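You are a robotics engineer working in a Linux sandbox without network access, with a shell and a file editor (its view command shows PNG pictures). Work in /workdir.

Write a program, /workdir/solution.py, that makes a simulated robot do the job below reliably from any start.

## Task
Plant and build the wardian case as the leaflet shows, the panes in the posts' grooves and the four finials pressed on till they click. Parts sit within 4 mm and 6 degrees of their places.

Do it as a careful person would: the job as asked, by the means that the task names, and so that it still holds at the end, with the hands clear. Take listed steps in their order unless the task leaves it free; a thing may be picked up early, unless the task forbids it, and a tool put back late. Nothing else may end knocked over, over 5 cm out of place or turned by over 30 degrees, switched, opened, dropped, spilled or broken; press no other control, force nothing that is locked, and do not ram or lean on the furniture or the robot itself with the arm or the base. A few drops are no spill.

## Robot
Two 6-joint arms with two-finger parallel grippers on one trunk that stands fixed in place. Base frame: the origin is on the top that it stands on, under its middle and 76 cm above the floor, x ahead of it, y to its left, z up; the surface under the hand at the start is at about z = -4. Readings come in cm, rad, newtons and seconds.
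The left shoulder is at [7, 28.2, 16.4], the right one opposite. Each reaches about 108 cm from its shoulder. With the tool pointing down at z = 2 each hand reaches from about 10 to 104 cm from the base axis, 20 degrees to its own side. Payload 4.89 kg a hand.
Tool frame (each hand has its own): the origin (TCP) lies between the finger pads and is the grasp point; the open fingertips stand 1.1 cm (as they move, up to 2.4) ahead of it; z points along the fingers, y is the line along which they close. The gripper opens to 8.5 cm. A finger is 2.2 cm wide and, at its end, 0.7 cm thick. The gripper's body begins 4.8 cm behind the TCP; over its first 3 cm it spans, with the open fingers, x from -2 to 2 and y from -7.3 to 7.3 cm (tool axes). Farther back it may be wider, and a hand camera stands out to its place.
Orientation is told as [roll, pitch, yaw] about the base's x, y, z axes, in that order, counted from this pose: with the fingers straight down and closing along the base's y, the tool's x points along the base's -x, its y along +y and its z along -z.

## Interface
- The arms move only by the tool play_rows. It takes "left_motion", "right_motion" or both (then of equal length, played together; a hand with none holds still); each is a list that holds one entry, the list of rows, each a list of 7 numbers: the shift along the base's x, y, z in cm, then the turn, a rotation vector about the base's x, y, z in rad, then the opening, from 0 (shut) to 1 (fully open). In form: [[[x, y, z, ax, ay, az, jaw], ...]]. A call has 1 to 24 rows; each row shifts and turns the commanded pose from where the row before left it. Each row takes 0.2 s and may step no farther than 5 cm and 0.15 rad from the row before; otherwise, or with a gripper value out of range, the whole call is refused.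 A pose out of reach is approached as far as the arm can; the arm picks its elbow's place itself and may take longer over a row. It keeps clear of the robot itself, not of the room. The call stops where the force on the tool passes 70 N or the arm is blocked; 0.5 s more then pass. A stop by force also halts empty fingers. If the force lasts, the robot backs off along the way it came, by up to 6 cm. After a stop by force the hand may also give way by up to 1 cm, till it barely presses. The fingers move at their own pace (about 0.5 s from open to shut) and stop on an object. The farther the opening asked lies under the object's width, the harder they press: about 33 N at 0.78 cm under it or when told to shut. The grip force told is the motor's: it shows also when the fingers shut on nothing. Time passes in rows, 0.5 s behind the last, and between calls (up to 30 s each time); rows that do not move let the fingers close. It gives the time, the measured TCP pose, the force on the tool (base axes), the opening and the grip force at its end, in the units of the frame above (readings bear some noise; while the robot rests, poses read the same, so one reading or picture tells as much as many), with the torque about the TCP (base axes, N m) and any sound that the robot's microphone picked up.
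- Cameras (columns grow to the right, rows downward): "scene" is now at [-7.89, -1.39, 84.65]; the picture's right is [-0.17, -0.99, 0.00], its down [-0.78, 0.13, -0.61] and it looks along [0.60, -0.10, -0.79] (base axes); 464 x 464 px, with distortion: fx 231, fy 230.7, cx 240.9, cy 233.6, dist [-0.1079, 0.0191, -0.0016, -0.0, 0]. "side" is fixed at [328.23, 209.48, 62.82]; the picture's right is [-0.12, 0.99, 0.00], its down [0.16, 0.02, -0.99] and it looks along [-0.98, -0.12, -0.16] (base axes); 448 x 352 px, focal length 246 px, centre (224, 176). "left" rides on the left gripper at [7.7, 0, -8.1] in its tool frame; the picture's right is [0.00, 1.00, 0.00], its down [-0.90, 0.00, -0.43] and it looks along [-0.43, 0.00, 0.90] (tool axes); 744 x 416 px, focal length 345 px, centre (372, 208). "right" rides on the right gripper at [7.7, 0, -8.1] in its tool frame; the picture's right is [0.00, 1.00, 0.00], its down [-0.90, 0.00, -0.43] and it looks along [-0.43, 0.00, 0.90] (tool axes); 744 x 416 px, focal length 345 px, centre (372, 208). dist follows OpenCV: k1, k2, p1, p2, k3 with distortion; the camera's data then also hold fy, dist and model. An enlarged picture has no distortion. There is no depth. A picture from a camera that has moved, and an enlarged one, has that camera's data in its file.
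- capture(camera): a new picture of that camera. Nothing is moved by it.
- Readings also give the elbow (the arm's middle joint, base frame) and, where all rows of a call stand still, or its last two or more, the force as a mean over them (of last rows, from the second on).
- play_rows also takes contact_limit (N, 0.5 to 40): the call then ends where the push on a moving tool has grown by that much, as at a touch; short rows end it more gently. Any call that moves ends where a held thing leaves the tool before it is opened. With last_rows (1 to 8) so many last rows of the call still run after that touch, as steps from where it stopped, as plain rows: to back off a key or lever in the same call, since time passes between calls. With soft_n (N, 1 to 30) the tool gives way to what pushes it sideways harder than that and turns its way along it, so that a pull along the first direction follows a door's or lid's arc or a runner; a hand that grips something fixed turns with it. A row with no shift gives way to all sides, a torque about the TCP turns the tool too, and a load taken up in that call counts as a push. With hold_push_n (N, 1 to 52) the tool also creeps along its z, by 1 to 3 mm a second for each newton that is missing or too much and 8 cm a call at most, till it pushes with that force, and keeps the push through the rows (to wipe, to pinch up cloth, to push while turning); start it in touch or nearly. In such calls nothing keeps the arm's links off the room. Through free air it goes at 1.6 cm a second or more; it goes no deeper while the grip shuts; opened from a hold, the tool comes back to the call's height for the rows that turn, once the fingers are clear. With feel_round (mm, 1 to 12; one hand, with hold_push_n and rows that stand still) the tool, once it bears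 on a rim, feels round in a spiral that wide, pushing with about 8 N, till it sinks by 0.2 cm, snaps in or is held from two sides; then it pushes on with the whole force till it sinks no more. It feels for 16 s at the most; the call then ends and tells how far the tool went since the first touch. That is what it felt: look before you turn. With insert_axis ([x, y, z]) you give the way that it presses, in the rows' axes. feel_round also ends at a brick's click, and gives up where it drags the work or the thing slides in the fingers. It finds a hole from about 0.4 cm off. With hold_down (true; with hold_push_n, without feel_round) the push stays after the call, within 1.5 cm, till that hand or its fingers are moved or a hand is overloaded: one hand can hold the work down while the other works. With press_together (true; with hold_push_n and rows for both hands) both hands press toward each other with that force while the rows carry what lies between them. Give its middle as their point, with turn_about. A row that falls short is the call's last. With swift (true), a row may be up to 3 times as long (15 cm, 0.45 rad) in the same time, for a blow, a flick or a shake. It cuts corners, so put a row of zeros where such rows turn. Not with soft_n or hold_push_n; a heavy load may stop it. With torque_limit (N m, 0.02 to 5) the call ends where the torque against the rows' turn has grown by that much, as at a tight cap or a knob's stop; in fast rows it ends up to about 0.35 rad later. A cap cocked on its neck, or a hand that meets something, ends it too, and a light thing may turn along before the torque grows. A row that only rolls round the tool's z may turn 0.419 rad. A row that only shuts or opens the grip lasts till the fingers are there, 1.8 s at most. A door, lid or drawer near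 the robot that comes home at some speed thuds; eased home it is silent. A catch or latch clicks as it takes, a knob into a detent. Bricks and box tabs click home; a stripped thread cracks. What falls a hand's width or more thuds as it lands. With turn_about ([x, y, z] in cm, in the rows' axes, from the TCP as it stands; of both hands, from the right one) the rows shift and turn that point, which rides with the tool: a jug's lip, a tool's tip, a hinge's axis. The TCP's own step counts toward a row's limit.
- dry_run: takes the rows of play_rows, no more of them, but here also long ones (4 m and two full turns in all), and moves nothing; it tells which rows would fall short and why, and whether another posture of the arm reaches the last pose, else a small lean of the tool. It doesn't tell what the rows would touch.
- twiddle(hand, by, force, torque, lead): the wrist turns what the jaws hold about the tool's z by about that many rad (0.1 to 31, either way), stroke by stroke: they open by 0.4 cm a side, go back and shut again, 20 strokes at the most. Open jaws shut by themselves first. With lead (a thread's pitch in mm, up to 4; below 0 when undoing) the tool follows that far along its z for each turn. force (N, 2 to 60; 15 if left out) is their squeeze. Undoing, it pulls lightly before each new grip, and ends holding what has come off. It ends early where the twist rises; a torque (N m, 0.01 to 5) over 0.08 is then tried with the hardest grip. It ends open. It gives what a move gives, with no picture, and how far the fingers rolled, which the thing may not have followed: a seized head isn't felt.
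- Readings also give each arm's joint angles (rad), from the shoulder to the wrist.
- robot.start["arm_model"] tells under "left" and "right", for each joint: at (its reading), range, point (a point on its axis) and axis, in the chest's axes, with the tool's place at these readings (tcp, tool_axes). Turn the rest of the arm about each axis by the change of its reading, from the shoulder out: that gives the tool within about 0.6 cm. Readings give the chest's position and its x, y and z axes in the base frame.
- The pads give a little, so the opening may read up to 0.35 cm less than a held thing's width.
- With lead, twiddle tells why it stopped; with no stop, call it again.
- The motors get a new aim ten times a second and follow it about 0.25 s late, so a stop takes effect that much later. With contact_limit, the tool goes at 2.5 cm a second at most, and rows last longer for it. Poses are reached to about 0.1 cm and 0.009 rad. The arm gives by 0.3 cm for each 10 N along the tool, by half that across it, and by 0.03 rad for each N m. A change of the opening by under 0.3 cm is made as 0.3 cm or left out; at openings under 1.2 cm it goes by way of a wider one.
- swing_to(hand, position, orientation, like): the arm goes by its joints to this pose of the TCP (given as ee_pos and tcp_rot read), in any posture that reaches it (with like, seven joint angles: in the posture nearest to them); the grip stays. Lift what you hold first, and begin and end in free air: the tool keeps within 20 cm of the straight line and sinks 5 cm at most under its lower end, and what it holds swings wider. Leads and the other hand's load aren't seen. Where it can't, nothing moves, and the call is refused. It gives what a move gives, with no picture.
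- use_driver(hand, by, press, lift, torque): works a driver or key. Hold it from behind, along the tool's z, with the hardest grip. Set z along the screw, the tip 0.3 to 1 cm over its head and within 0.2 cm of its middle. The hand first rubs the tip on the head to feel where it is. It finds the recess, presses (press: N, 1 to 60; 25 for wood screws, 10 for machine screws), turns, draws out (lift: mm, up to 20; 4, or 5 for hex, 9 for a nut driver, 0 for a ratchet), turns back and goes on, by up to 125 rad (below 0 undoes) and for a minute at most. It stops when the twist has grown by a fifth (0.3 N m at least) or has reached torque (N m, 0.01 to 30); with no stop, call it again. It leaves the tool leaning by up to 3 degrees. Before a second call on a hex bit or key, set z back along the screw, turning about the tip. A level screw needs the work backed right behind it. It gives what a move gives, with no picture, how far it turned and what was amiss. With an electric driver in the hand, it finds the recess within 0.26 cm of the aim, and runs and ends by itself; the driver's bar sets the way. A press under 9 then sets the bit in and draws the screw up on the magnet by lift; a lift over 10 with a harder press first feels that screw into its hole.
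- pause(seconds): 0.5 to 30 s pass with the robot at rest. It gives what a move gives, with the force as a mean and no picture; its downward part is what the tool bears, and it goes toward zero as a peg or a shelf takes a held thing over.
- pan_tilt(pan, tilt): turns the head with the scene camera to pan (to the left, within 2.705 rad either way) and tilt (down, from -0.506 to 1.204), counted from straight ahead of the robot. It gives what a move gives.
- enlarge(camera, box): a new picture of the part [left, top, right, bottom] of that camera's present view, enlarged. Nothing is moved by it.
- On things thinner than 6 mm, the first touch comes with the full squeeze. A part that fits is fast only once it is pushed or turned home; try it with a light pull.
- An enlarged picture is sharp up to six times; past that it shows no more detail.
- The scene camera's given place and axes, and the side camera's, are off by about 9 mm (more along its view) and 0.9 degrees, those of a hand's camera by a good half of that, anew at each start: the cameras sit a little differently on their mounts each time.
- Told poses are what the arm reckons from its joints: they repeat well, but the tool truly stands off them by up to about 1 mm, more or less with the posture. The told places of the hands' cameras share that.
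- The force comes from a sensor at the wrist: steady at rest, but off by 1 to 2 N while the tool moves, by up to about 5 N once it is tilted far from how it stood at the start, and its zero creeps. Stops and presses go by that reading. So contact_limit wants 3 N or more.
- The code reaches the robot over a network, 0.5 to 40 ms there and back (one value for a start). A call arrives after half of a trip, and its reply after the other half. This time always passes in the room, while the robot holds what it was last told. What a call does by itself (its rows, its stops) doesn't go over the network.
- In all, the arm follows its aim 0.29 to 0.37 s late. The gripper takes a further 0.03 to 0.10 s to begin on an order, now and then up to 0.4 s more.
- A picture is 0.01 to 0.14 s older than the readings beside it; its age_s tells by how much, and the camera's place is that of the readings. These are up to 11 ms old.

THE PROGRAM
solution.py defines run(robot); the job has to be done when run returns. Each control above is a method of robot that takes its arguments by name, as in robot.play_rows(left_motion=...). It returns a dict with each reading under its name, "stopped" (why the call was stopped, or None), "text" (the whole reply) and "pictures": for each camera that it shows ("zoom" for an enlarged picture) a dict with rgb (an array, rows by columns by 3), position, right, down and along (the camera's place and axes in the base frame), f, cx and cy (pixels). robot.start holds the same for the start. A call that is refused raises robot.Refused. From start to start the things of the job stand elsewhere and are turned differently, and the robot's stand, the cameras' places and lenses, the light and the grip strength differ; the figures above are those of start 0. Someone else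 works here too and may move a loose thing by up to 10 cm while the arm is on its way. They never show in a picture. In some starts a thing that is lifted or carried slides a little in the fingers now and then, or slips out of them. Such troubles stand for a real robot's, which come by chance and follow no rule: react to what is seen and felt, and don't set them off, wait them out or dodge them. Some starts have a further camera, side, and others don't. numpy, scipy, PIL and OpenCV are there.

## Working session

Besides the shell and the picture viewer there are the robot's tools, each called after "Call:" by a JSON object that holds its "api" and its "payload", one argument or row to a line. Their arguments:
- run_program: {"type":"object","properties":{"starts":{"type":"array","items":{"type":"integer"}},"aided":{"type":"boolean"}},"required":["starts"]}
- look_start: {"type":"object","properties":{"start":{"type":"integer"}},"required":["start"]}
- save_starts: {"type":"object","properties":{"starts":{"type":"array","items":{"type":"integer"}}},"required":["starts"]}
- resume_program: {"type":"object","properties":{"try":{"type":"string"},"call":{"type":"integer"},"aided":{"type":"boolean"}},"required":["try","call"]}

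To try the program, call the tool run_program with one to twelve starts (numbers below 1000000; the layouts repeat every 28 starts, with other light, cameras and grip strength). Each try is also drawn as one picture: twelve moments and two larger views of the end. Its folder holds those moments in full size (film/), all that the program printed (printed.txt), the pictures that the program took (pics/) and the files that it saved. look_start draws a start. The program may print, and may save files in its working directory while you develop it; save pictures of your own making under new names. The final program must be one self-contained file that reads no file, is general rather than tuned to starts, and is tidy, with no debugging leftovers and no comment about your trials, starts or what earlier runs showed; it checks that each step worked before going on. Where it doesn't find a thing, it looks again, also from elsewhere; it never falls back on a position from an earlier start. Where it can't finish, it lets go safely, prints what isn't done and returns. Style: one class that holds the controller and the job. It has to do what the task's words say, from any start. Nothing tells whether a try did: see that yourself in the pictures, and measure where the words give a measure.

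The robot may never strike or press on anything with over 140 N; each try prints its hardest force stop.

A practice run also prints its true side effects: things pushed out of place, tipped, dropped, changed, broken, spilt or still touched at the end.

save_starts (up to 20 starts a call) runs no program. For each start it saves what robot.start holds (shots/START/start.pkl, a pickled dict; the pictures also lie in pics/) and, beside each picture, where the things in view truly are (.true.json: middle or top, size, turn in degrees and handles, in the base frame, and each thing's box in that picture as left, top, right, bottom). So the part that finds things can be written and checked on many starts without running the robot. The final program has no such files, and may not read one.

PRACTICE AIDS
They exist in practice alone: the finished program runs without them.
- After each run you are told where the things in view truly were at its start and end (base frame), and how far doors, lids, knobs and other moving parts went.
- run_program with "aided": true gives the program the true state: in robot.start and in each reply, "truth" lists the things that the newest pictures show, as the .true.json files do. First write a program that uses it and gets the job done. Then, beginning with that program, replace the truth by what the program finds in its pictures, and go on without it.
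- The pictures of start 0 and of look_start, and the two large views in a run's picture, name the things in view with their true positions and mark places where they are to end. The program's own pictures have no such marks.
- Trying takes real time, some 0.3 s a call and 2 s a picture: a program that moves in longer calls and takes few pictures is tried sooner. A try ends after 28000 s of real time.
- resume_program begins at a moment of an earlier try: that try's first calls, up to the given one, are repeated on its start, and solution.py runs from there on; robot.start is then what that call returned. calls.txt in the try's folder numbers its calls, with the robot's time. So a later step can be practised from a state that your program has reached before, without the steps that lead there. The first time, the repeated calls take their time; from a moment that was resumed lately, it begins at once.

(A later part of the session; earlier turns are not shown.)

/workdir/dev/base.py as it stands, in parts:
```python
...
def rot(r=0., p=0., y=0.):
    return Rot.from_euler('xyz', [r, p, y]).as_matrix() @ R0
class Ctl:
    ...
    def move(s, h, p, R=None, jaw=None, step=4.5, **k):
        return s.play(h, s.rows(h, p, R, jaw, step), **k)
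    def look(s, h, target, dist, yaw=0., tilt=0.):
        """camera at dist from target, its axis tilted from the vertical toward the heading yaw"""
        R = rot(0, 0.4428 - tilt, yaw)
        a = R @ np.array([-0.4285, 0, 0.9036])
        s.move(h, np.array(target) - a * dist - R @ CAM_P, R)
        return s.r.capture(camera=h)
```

View /workdir/runs/004_start0/film.png

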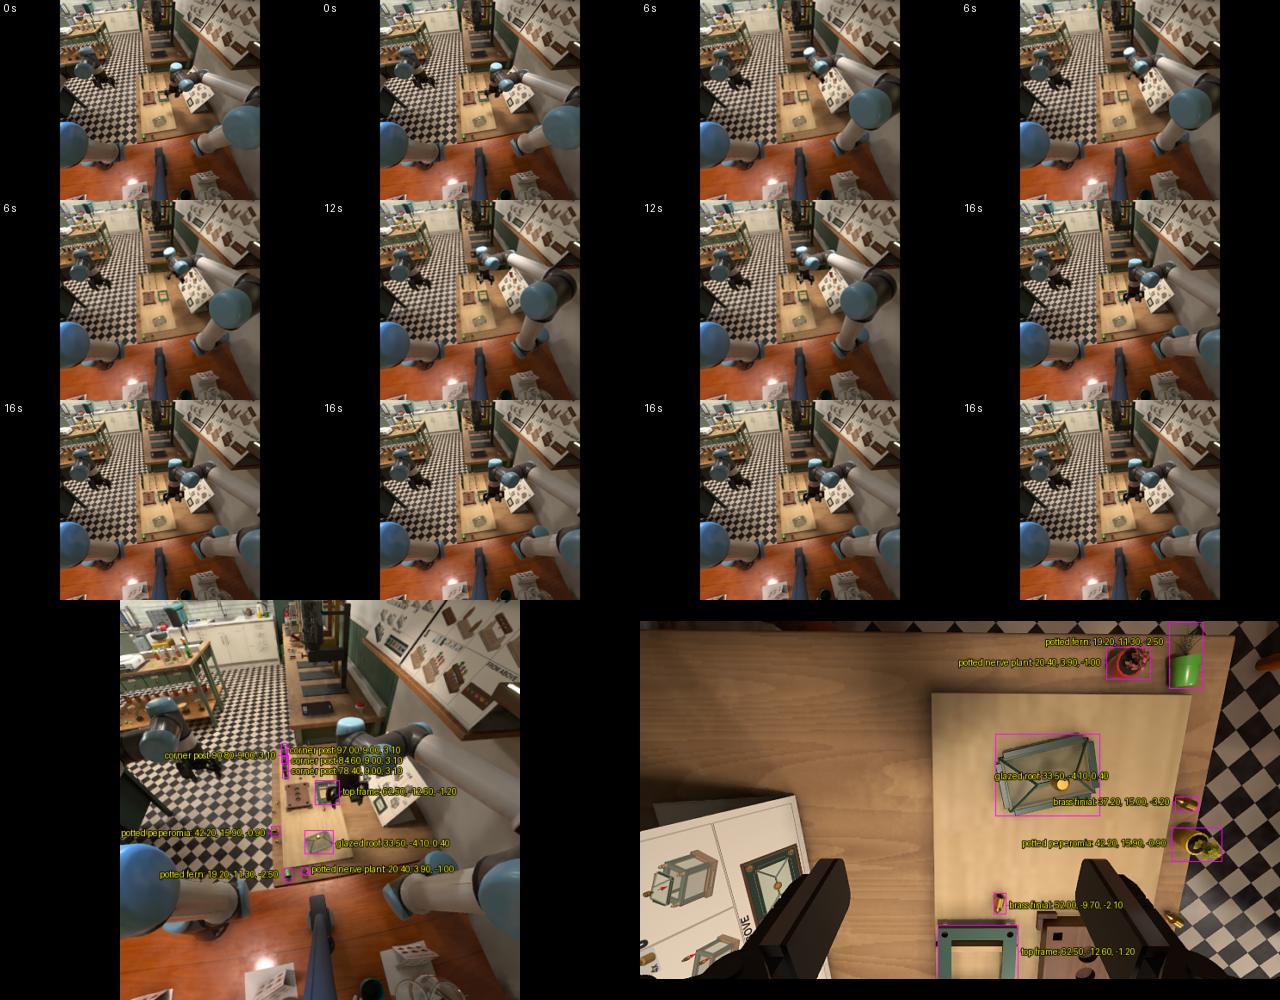

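View /workdir/runs/004_start0/pics/005_right.png

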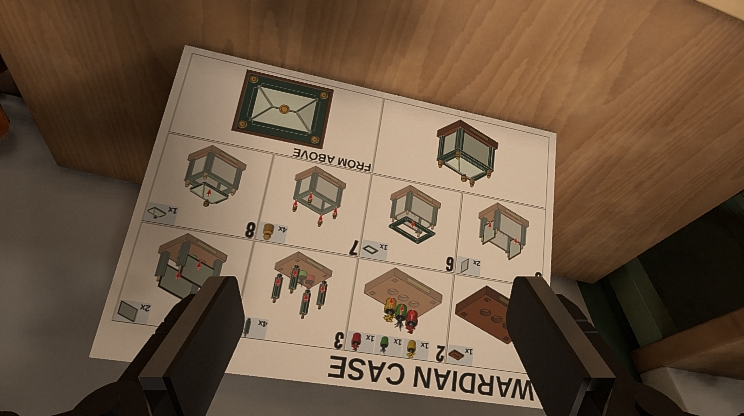

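View /workdir/runs/004_start0/pics/012_right.png

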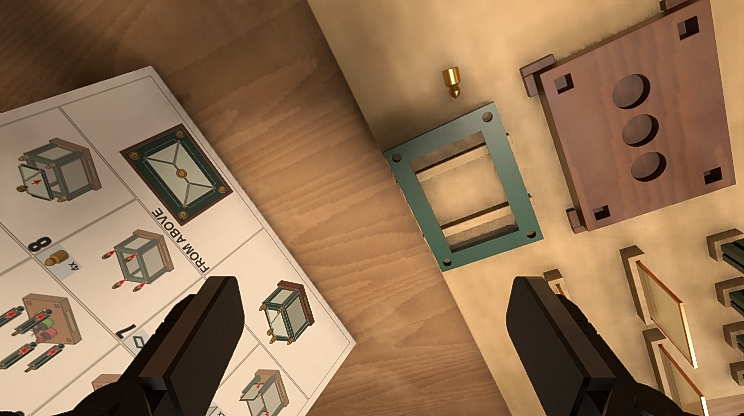

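View /workdir/runs/004_start0/pics/020_zoom.png

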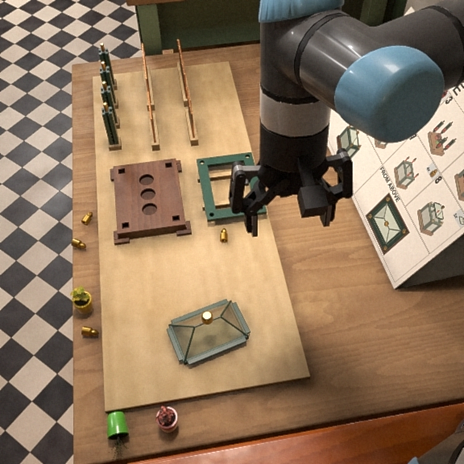

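```bash
cd /workdir; cat dev/base.py > solution.py; cat >> solution.py <<'E'
def run(robot):
    c = Ctl(robot)
    r = c.move('right', [27, -27, 12]); print(r['text'])
    robot.capture(camera='scene')
    c.move('left', [50, 20, 30], rot(0,0,-1.5))
    r = c.look('left', [58, -46, 14], 50, -1.5, 1.1); print(c.last['text'])
    for y in (60, 130, 200):
        for x in (220, 320, 420):
            robot.enlarge(camera='left', box=[x, y, x+124, y+90])
    c.move('left', [50, 10, 30], rot(0,0,-1.5))
    c.look('left', [62.5, 3.2, -1], 22, 0, 0.0)
    robot.enlarge(camera='left', box=[222, 50, 522, 350])
    c.look('left', [62.5, -12.6, -1], 22, 0, 0.0)
    robot.enlarge(camera='left', box=[222, 50, 522, 350])
    c.move('left', [60, 10, 30], rot(0,0,0))
    c.look('left', [80, 9, 5], 24, 0, 0.6)
    robot.enlarge(camera='left', box=[297, 120, 447, 300])
    c.move('left', [70, 25, 30], rot(0,0,-1.5))
    c.look('left', [81, 9, 3], 26, -1.57, 1.0)
    robot.enlarge(camera='left', box=[272, 100, 472, 300])
    c.move('left', [70, 25, 30], rot(0,0,-1.5))
    c.move('left', [45, 5, 30], rot(0,0,0))
    c.look('left', [33.5, -4.1, 0], 24, 0, 0.0)
    robot.enlarge(camera='left', box=[222, 50, 522, 350])
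    c.look('left', [52, -9.7, -2], 20, 0, 0.0)
    robot.enlarge(camera='left', box=[322, 158, 422, 258])
    c.look('left', [42.2, 15.9, -1], 22, 0, 0.7)
    robot.enlarge(camera='left', box=[297, 133, 447, 283])
    c.look('left', [20, 8, -2], 22, 0, 0.0)
    robot.enlarge(camera='left', box=[247, 108, 497, 308])
    print(c.last['text'])
E
```

```text
(no output)
```

Call:
{"api": "run_program", "payload": {
  "starts": [0]
}}

```text
start 0: the program ran to its end; ended at 37 s after 43 calls; force stops 0; side effects: pressed on shelf with the arm or base; picture: runs/005_start0/film.png
truly, at the start (base frame, cm): potted nerve plant middle [20.4, 3.9, -1.0], turned 92.0 degrees; potted fern middle [19.2, 11.3, -2.5], turned 94.0 degrees; potted peperomia middle [42.2, 15.9, -0.9], turned 42.0 degrees; corner post middle [97.0, 9.0, 3.1], turned 180.0 degrees; corner post middle [90.8, 9.0, 3.1], turned 180.0 degrees; corner post middle [84.6, 9.0, 3.1], turned 180.0 degrees; corner post middle [78.4, 9.0, 3.1], turned 180.0 degrees; short glass pane middle [80.3, -7.3, 1.4], turned 180.0 degrees; short glass pane middle [80.3, 0.7, 1.4], turned 180.0 degrees; top frame middle [62.5, -12.6, -1.2], turned 180.0 degrees; glazed roof middle [33.5, -4.1, 0.4], turned -76.0 degrees; brass finial middle [52.0, -9.7, -2.1], turned 81.0 degrees; brass finial middle [61.1, 15.0, -3.2], turned -31.0 degrees; brass finial middle [55.1, 16.6, -3.2], turned -123.0 degrees; wardian case leaflet middle [58.1, -45.3, 9.3], turned -176.0 degrees; wardian case board middle [62.5, -2.8, -2.5], turned 180.0 degrees
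truly, at the end (base frame, cm): potted nerve plant middle [20.4, 3.9, -1.0], turned 92.0 degrees; potted fern middle [19.2, 11.3, -2.5], turned 94.0 degrees; corner post middle [97.0, 9.0, 3.1], turned 180.0 degrees; corner post middle [90.8, 9.0, 3.1], turned 180.0 degrees; corner post middle [84.6, 9.0, 3.1], turned 180.0 degrees; corner post middle [78.4, 9.0, 3.1], turned 180.0 degrees; top frame middle [62.5, -12.6, -1.2], turned 180.0 degrees; glazed roof middle [33.5, -4.1, 0.4], turned -76.0 degrees; brass finial middle [52.0, -9.7, -2.1], turned 81.0 degrees; brass finial middle [61.1, 15.0, -3.2], turned -31.0 degrees; brass finial middle [55.1, 16.6, -3.2], turned -123.0 degrees; wardian case leaflet middle [58.1, -45.3, 9.3], turned -176.0 degrees; wardian case board middle [62.5, -2.8, -2.5], turned 180.0 degrees; case plinth middle [62.5, 3.2, -1.6], turned 180.0 degrees; plant guide card middle [-18.1, 17.5, 6.9], turned 112.0 degrees; moss picture board middle [62.5, -19.8, -19.2], turned -180.0 degrees
07, -0.126, 0.0, 1.747, 1.62, 1.571, -0.07]
left_elbow: [0.81, 40.89, 58.6]
right_ee_pos: [38.06, -21.33, 16.78]
right_tcp_rot: [0.01, -0.012, -0.005]
right_ft_force: [0.4, 0.6, 1.4]
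right_moment: [0.01, -0.02, -0.01]
right_grip_width: 8.53
right_grip_force: 0.1
right_joint angles: [0.208, -0.241, 0.0, 2.255, 2.028, 1.562, 0.213]
right_elbow: [-4.01, -43.4, 57.7]
right joints allow a turn about the tool's z of: [2.793, -3.142]
the right forearm leant on something, up to 139 N
chest position: [0.02, -0.01, 16.4]
chest axes: [[1.0, 0.0006, 0.0], [-0.0006, 1.0, 0.0], [0.0, 0.0, 1.0]]
head pan, tilt: [-0.169, 0.918]
hardest press of base, trunk or arm so far: 138 N
stops so far: 1
stopped in row 5 (right hand): the arm was blocked (forearm on something outside); the commanded pose is now the measured one
time_s: 9.1
left_ee_pos: [55.52, -12.57, 34.95]
left_tcp_rot: [0.0, -0.646, -1.503]
left_ft_force: [0.7, 0.1, 0.5]
left_moment: [0.07, 0.05, -0.07]
left_grip_width: 8.53
left_grip_force: 0.1
left_joint angles: [0.475, 0.321, 0.0, 1.405, 2.098, 1.03, -0.923]
left_elbow: [17.59, 35.21, 56.7]
right_ee_pos: [39.53, -20.51, 17.5]
right_tcp_rot: [0.011, -0.009, -0.005]
right_ft_force: [-0.3, 0.0, -0.2]
right_moment: [0.01, -0.05, 0.01]
right_grip_width: 8.53
right_grip_force: 0.1
right_joint angles: [0.222, -0.199, 0.0, 2.203, 2.016, 1.562, 0.227]
right_elbow: [-2.3, -43.18, 58.09]
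left joints allow a turn about the tool's z of: [2.094, -3.84]
chest position: [-0.0, -0.01, 16.4]
chest axes: [[1.0, -0.0001, 0.0], [0.0001, 1.0, 0.0], [0.0, 0.0, 1.0]]
head pan, tilt: [-0.169, 0.918]
hardest press of base, trunk or arm so far: 138 N
stops so far: 1
time_s: 37.0
left_ee_pos: [23.5, 7.98, 9.42]
left_tcp_rot: [0.002, 0.443, 0.0]
left_ft_force: [0.2, 0.1, 0.4]
left_moment: [0.02, 0.0, 0.01]
left_grip_width: 8.53
left_grip_force: 0.2
left_joint angles: [0.576, 0.037, 0.0, 2.189, 1.847, 1.337, 0.531]
left_elbow: [6.9, 40.59, 58.92]
right_ee_pos: [39.53, -20.51, 17.5]
right_tcp_rot: [0.011, -0.009, -0.005]
right_ft_force: [-0.2, -0.1, -0.2]
right_moment: [0.02, -0.03, 0.01]
right_grip_width: 8.53
right_grip_force: 0.2
right_joint angles: [0.222, -0.199, 0.0, 2.203, 2.016, 1.562, 0.227]
right_elbow: [-2.29, -43.2, 58.1]
left joints allow a turn about the tool's z of: [3.491, -2.443]
chest position: [-0.0, -0.01, 16.4]
chest axes: [[1.0, 0.0, 0.0], [0.0, 1.0, 0.0], [0.0, 0.0, 1.0]]
head pan, tilt: [-0.169, 0.918]
hardest press of base, trunk or arm so far: 138 N
stops so far: 1
```

```bash
cd /workdir; ls runs/005_start0/pics/*.png; cat > dev/mont.py <<'E'
import sys,cv2,numpy as np
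out,cols,rot=sys.argv[1],int(sys.argv[2]),int(sys.argv[3]); fs=sys.argv[4:]
ims=[cv2.imread(f) for f in fs]
if rot: ims=[i[::-1,::-1] for i in ims]
h=max(i.shape[0] for i in ims); w=max(i.shape[1] for i in ims)
rows=-(-len(ims)//cols); M=np.zeros((rows*h,cols*w,3),np.uint8)
for k,i in enumerate(ims):
    i=i.copy(); cv2.putText(i,fs[k].split('/')[-1][:-4],(3,14),0,0.45,(0,255,255),1)
    M[k//cols*h:k//cols*h+i.shape[0],k%cols*w:k%cols*w+i.shape[1]]=i
cv2.imwrite(out,M); print(M.shape)
E
cd runs/005_start0/pics; python3 ../../../dev/mont.py /tmp/a.png 3 1 $(ls 0*zoom.png | head -9 | tac)
```

```text
runs/005_start0/pics/000_left.png
runs/005_start0/pics/000_right.png
runs/005_start0/pics/000_scene.png
runs/005_start0/pics/000_side.png
runs/005_start0/pics/002_scene.png
runs/005_start0/pics/006_left.png
runs/005_start0/pics/007_zoom.png
runs/005_start0/pics/008_zoom.png
runs/005_start0/pics/009_zoom.png
runs/005_start0/pics/010_zoom.png
runs/005_start0/pics/011_zoom.png
runs/005_start0/pics/012_zoom.png
runs/005_start0/pics/013_zoom.png
runs/005_start0/pics/014_zoom.png
runs/005_start0/pics/015_zoom.png
runs/005_start0/pics/019_left.png
runs/005_start0/pics/020_zoom.png
runs/005_start0/pics/022_left.png
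runs/005_start0/pics/023_zoom.png
runs/005_start0/pics/027_left.png
runs/005_start0/pics/028_zoom.png
runs/005_start0/pics/031_left.png
runs/005_start0/pics/032_zoom.png
runs/005_start0/pics/037_left.png
runs/005_start0/pics/038_zoom.png
runs/005_start0/pics/041_left.png
runs/005_start0/pics/042_zoom.png
runs/005_start0/pics/044_left.png
runs/005_start0/pics/045_zoom.png
runs/005_start0/pics/047_left.png
runs/005_start0/pics/048_zoom.png
(1248, 2232, 3)
```

View /tmp/a.png

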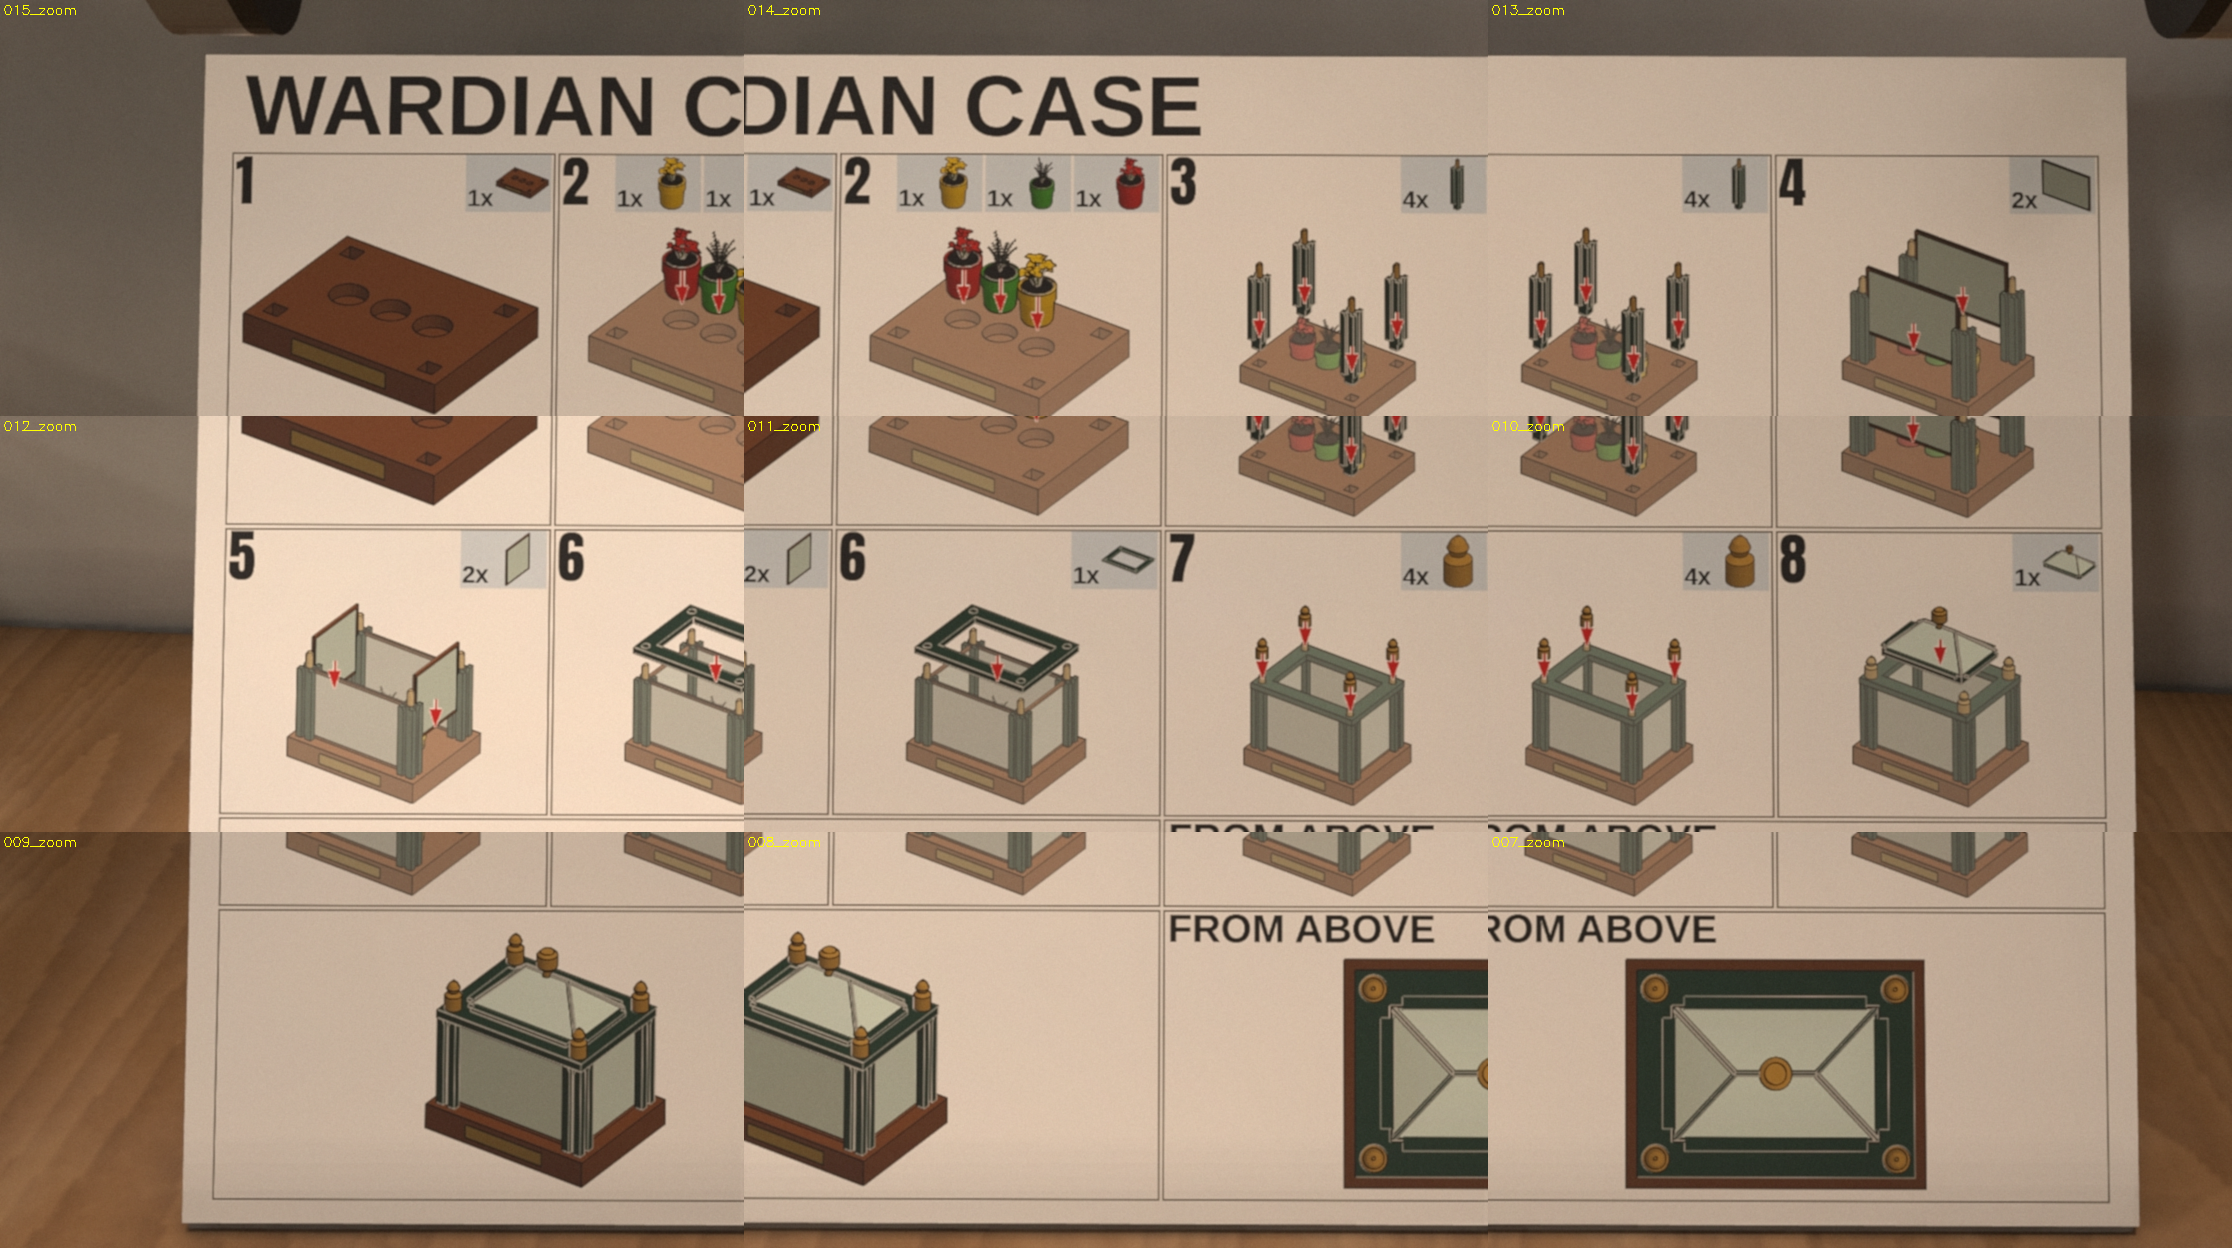

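```bash
cd /workdir/runs/005_start0/pics; python3 ../../../dev/mont.py /tmp/a.png 2 1 019_left.png 020_zoom.png 022_left.png 023_zoom.png 027_left.png 028_zoom.png 031_left.png 032_zoom.png;  python3 ../../../dev/mont.py /tmp/b.png 2 1 037_left.png 038_zoom.png 041_left.png 042_zoom.png 044_left.png 045_zoom.png 047_left.png 048_zoom.png; cat 020_zoom.json 028_zoom.json
```

```text
(1664, 1488, 3)
(1664, 1488, 3)
{"position": [62.54, 3.19, 21.0], "right": [-0.0022, 1.0, 0.0003], "down": [1.0, 0.0022, 0.0002], "along": [0.0002, 0.0003, -1.0], "f": 479.0, "cx": 372.0, "cy": 219.1, "age_s": 0.11}{"position": [66.42, 8.97, 24.92], "right": [-0.0008, 1.0, 0.001], "down": [0.8249, 0.0, 0.5653], "along": [0.5653, 0.0013, -0.8249], "f": 798.3, "cx": 372.0, "cy": 203.4, "age_s": 0.088}
```

View /tmp/a.png

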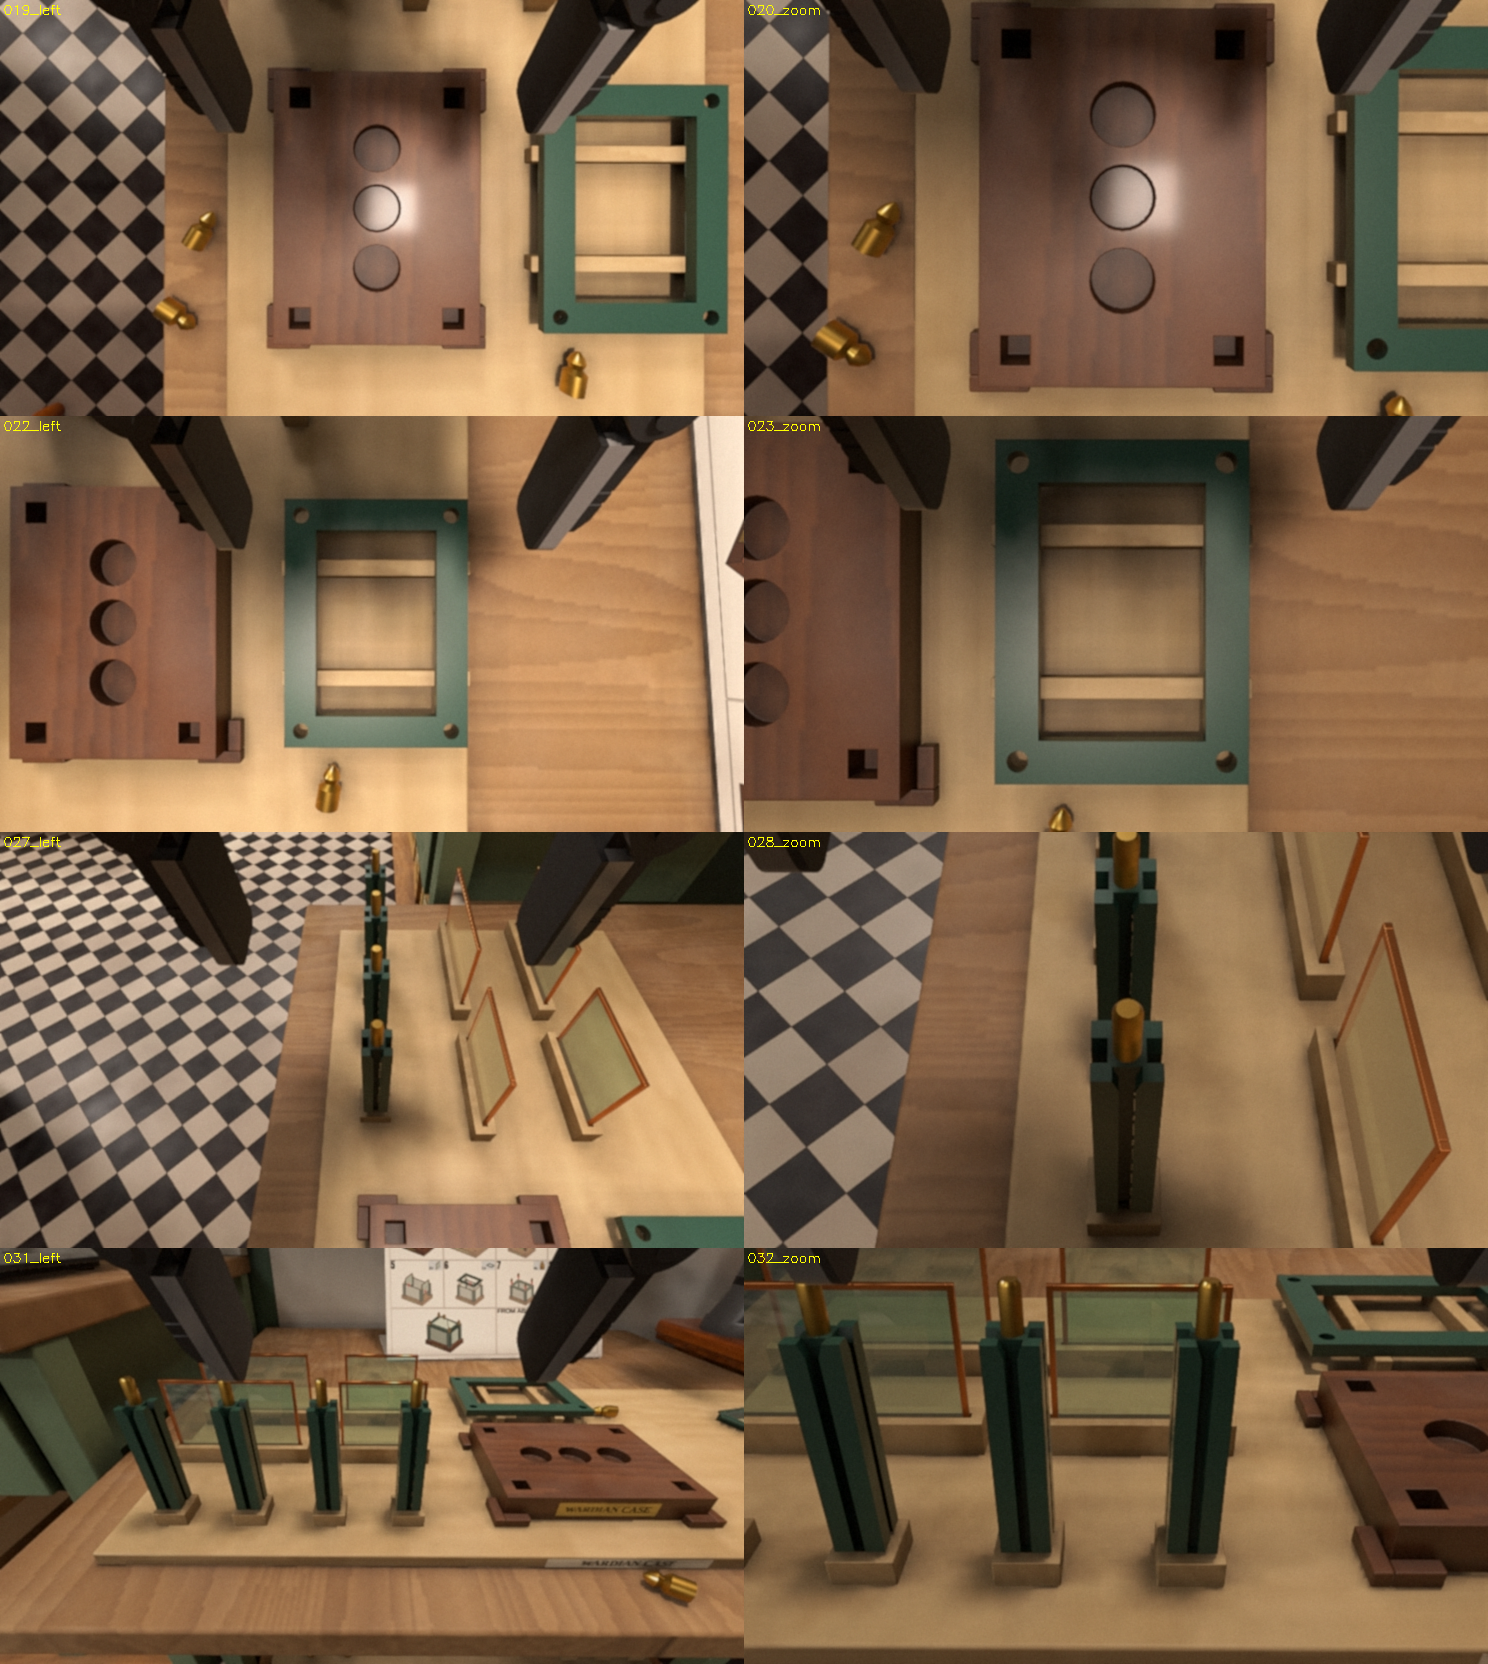

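View /tmp/b.png

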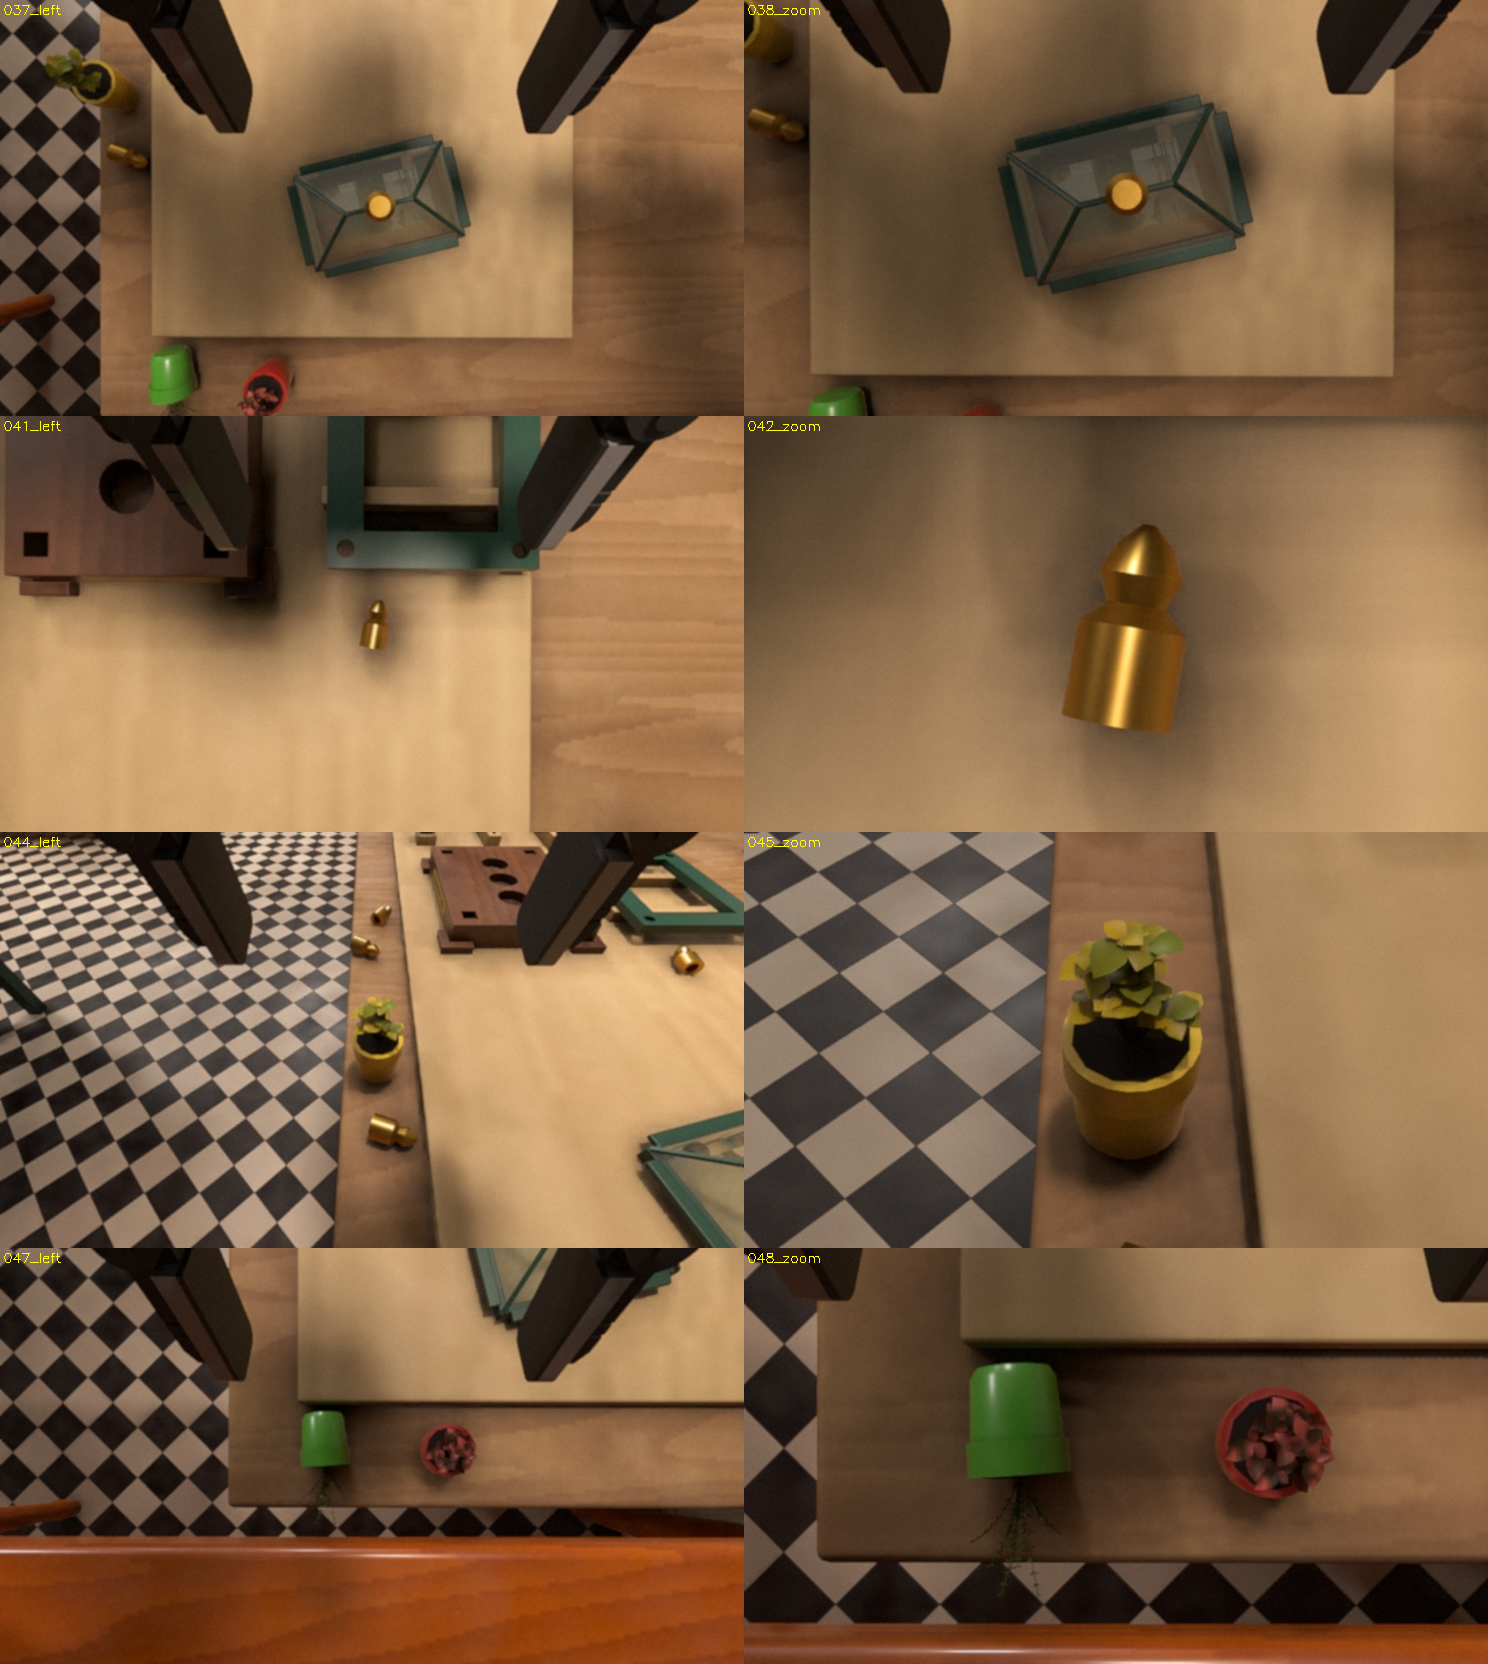

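```bash
cd /workdir; python3 - <<'E'
import pickle,glob
for s in sorted(int(p.split('/')[1]) for p in glob.glob('shots/*')):
    d=pickle.load(open(f'shots/{s}/start.pkl','rb'))
    print(s,d['right_ee_pos'],d['right_tcp_rot'],d['right_elbow'],d['right_joint angles'],d['left_joint angles'],d['pictures']['left']['f'],d['pictures']['scene']['position'],d['pictures']['scene']['f'])
E
cat dev/base.py > solution.py; cat >> solution.py <<'E'
def run(robot):
    c = Ctl(robot)
    for pan,tilt in ((-0.8,0.5),(-1.57,0.5),(-2.3,0.6),(1.5,0.7)):
        robot.pan_tilt(pan=pan,tilt=tilt); robot.capture(camera='scene')
    c.move('left', [55, 30, 40], rot(0,0,-1.5))
    r = c.look('left', [20, -50, 55], 85, -2.0, 1.6); print(c.last['text'])
    r = c.look('left', [10, -50, 55], 85, -1.7, 1.6); print(c.last['text'])
E
```

```text
0 [43.89, -18.09, 19.44] [0.0, 0.002, -0.002] [2.5, -42.21, 58.79] [0.258, -0.08, 0.0, 2.047, 1.965, 1.571, 0.26] [-0.07, -0.124, 0.0, 1.747, 1.62, 1.571, -0.07] 345.4 [-7.89 -1.39 84.65] 231.0
1 [44.26, -17.03, 19.42] [-0.002, 0.0, 0.0] [3.49, -42.01, 58.79] [0.281, -0.056, 0.0, 2.026, 1.967, 1.573, 0.283] [0.175, 0.019, 0.0, 1.735, 1.756, 1.571, 0.175] 345.4 [-8.380e+00 -7.000e-02  8.396e+01] 276.5
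2 [43.2, -19.74, 24.21] [-0.002, 0.002, 0.0] [-0.59, -42.81, 58.4] [0.225, -0.157, 0.0, 1.984, 1.826, 1.573, 0.225] [-0.016, 0.03, 0.0, 1.651, 1.682, 1.569, -0.016] 345.4 [-8.25 -0.11 84.1 ] 254.5
3 [43.23, -19.67, 24.5] [0.0, 0.0, 0.0] [-0.71, -42.82, 58.4] [0.227, -0.157, 0.0, 1.977, 1.819, 1.571, 0.227] [0.162, 0.122, 0.0, 1.712, 1.834, 1.571, 0.164] 345.4 [-7.48 -0.58 85.05] 235.5
4 [45.52, -13.59, 28.35] [0.0, -0.002, 0.0] [3.88, -42.01, 58.89] [0.344, -0.045, 0.0, 1.778, 1.733, 1.571, 0.344] [0.171, 0.038, 0.0, 1.815, 1.854, 1.571, 0.171] 345.4 [-7.92  0.43 84.48] 270.5
5 [45.72, -12.88, 26.36] [0.0, 0.0, 0.0] [4.9, -41.7, 58.89] [0.358, -0.023, 0.0, 1.806, 1.785, 1.571, 0.358] [-0.08, 0.01, 0.0, 1.623, 1.635, 1.571, -0.08] 345.4 [-8.16  0.69 84.23] 233.5
6 [45.66, -13.0, 26.53] [0.0, 0.0, 0.0] [4.7, -41.69, 58.9] [0.356, -0.026, 0.0, 1.806, 1.78, 1.571, 0.356] [-0.126, 0.169, 0.0, 1.63, 1.799, 1.571, -0.126] 345.4 [-8.32 -0.35 84.03] 269.8
7 [51.48, -22.4, 19.47] [0.002, 0.0, 0.0] [7.4, -41.09, 58.9] [0.133, 0.035, 0.0, 1.934, 1.969, 1.569, 0.133] [-0.197, 0.168, 0.0, 1.51, 1.677, 1.571, -0.197] 345.4 [-8.51  0.31 83.85] 251.8
8 [38.43, -5.63, 22.14] [0.0, 0.0, 0.001] [5.39, -41.61, 58.9] [0.564, -0.007, 0.0, 1.902, 1.897, 1.571, 0.564] [-0.194, 0.286, 0.0, 1.484, 1.77, 1.571, -0.192] 345.4 [-7.46 -0.86 84.79] 235.6
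9 [44.5, -16.36, 19.42] [0.0, 0.002, 0.0] [4.11, -41.9, 58.9] [0.293, -0.042, 0.0, 2.012, 1.967, 1.571, 0.293] [-0.162, 0.332, 0.0, 1.48, 1.812, 1.571, -0.162] 345.4 [-8.680e+00  4.000e-02  8.367e+01] 242.2
10 [44.59, -16.4, 19.51] [0.0, 0.0, -0.002] [4.09, -41.89, 58.9] [0.291, -0.044, 0.0, 2.011, 1.967, 1.571, 0.295] [-0.154, 0.36, 0.0, 1.4, 1.758, 1.571, -0.154] 345.4 [-7.51 -1.3  85.12] 233.3
11 [45.75, -12.85, 30.84] [0.0, -0.002, 0.0] [4.2, -41.9, 58.9] [0.358, -0.038, 0.0, 1.707, 1.67, 1.571, 0.358] [0.077, -0.087, 0.0, 1.747, 1.66, 1.571, 0.079] 345.4 [-7.98  0.92 84.42] 264.1
12 [45.96, -12.06, 24.85] [0.0, -0.002, 0.0] [5.9, -41.28, 58.9] [0.372, 0.003, 0.0, 1.822, 1.826, 1.571, 0.372] [0.042, 0.175, 0.0, 1.642, 1.817, 1.571, 0.044] 345.4 [-8.02 -0.14 84.35] 247.2
13 [44.37, -16.79, 22.44] [0.0, 0.0, 0.0] [2.6, -42.28, 58.81] [0.284, -0.08, 0.0, 1.965, 1.885, 1.571, 0.284] [-0.183, 0.182, 0.0, 1.524, 1.709, 1.571, -0.183] 345.4 [-8.23 -0.56 84.14] 274.4
14 [54.36, -13.86, 23.54] [0.0, 0.002, -0.002] [12.2, -39.5, 58.41] [0.284, 0.157, 0.0, 1.688, 1.843, 1.571, 0.286] [-0.066, -0.072, 0.0, 1.929, 1.857, 1.569, -0.066] 345.4 [-7.68  1.17 84.87] 221.2
15 [45.74, -12.72, 28.45] [0.0, 0.0, 0.0] [4.6, -41.8, 58.88] [0.36, -0.028, 0.0, 1.759, 1.73, 1.571, 0.361] [0.108, -0.054, 0.0, 1.742, 1.688, 1.571, 0.108] 345.4 [-7.79  0.36 84.63] 264.0
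16 [45.25, -14.46, 29.01] [0.0, -0.002, 0.0] [3.09, -42.21, 58.79] [0.33, -0.066, 0.0, 1.78, 1.716, 1.571, 0.33] [0.016, 0.143, 0.0, 1.644, 1.789, 1.573, 0.014] 345.4 [-7.48 -0.4  85.04] 242.7
17 [45.68, -13.03, 28.39] [0.0, 0.0, 0.0] [4.4, -41.82, 58.89] [0.354, -0.033, 0.0, 1.766, 1.731, 1.571, 0.354] [0.021, -0.141, 0.0, 1.792, 1.651, 1.571, 0.021] 345.4 [-8.060e+00 -5.000e-02  8.431e+01] 246.3
18 [46.05, -11.83, 24.16] [0.0, -0.003, 0.0] [6.21, -41.21, 58.89] [0.375, 0.012, 0.0, 1.833, 1.848, 1.573, 0.375] [-0.131, 0.264, 0.0, 1.56, 1.826, 1.571, -0.131] 345.4 [-7.76 -1.4  84.82] 277.1
19 [37.8, -9.04, 26.58] [0.0, 0.0, 0.0] [1.61, -43.61, 58.71] [0.506, -0.11, 0.0, 1.881, 1.773, 1.571, 0.506] [-0.29, 0.209, 0.0, 1.524, 1.733, 1.571, -0.286] 345.4 [-7.79  1.29 84.76] 251.5
20 [52.5, -19.88, 19.46] [0.0, 0.0, 0.0] [9.41, -40.7, 58.8] [0.182, 0.084, 0.0, 1.883, 1.965, 1.571, 0.182] [-0.047, 0.051, 0.0, 1.592, 1.644, 1.569, -0.045] 345.4 [-8.09  0.26 84.28] 275.0
21 [38.31, -6.59, 26.44] [0.0, 0.0, 0.0] [3.72, -42.61, 58.78] [0.548, -0.054, 0.0, 1.836, 1.782, 1.571, 0.548] [-0.147, 0.04, 0.0, 1.747, 1.787, 1.571, -0.147] 345.4 [-7.44  0.74 85.13] 241.0
22 [44.82, -15.57, 27.69] [0.0, -0.002, 0.0] [2.4, -42.38, 58.81] [0.309, -0.086, 0.0, 1.833, 1.749, 1.571, 0.309] [-0.117, 0.251, 0.0, 1.536, 1.787, 1.571, -0.117] 345.4 [-8.36  1.37 84.12] 275.9
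23 [43.84, -18.3, 19.41] [0.0, 0.0, -0.002] [2.41, -42.19, 58.82] [0.255, -0.084, 0.0, 2.051, 1.965, 1.571, 0.257] [-0.014, 0.293, 0.0, 1.477, 1.77, 1.571, -0.014] 345.4 [-7.8   0.19 84.62] 213.9
24 [49.52, -26.4, 19.47] [0.0, 0.0, 0.0] [4.1, -41.4, 58.91] [0.049, -0.045, 0.0, 2.014, 1.969, 1.571, 0.051] [0.112, -0.042, 0.0, 1.796, 1.752, 1.571, 0.112] 345.4 [-8.73  1.21 83.71] 266.9
25 [44.82, -15.68, 19.48] [0.0, 0.0, 0.0] [4.69, -41.7, 58.91] [0.305, -0.028, 0.0, 1.997, 1.969, 1.571, 0.307] [0.073, 0.173, 0.0, 1.539, 1.712, 1.571, 0.073] 345.4 [-7.47  0.21 85.05] 231.4
26 [44.55, -16.37, 26.81] [0.0, -0.004, 0.0] [1.79, -42.5, 58.7] [0.293, -0.098, 0.0, 1.868, 1.772, 1.573, 0.293] [0.051, 0.113, 0.0, 1.772, 1.885, 1.571, 0.051] 345.4 [-7.65  0.71 84.85] 255.9
27 [44.92, -15.39, 23.53] [0.0, -0.002, 0.0] [3.51, -42.09, 58.79] [0.311, -0.058, 0.0, 1.915, 1.859, 1.571, 0.311] [0.042, 0.215, 0.0, 1.581, 1.798, 1.571, 0.042] 345.4 [-8.4   1.91 84.18] 242.5
28 [51.46, -22.34, 19.45] [0.0, 0.0, 0.0] [7.5, -41.11, 58.93] [0.134, 0.037, 0.0, 1.932, 1.969, 1.571, 0.134] [-0.024, 0.014, 0.0, 1.655, 1.669, 1.571, -0.024] 345.4 [-7.96 -1.11 84.51] 264.5
29 [50.55, -24.29, 19.43] [0.0, 0.0, 0.0] [5.9, -41.32, 58.91] [0.096, -0.002, 0.0, 1.972, 1.97, 1.571, 0.094] [0.223, 0.068, 0.0, 1.669, 1.737, 1.571, 0.223] 345.4 [-7.38  0.34 85.19] 216.9
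30 [45.82, -12.57, 22.26] [0.0, -0.001, 0.0] [6.21, -41.19, 58.89] [0.363, 0.01, 0.0, 1.883, 1.895, 1.571, 0.363] [-0.005, 0.089, 0.0, 1.595, 1.686, 1.571, -0.005] 345.4 [-7.91  0.43 84.5 ] 274.6
31 [42.65, -20.9, 22.05] [0.0, -0.002, 0.0] [-1.2, -42.8, 58.29] [0.201, -0.171, 0.0, 2.054, 1.885, 1.571, 0.201] [-0.019, 0.272, 0.0, 1.419, 1.691, 1.571, -0.019] 345.4 [-7.58  0.57 84.92] 286.8
56 [46.06, -11.62, 25.26] [0.0, -0.002, 0.0] [6.1, -41.2, 58.88] [0.379, 0.009, 0.0, 1.805, 1.815, 1.571, 0.379] [0.159, 0.016, 0.0, 1.782, 1.794, 1.571, 0.162] 345.4 [-8.17 -0.23 84.19] 223.1
57 [51.61, -21.99, 19.46] [0.0, 0.0, 0.0] [7.71, -41.01, 58.9] [0.141, 0.044, 0.0, 1.925, 1.969, 1.571, 0.141] [0.159, 0.087, 0.0, 1.545, 1.632, 1.574, 0.161] 345.4 [-7.3   1.49 84.92] 268.8
```

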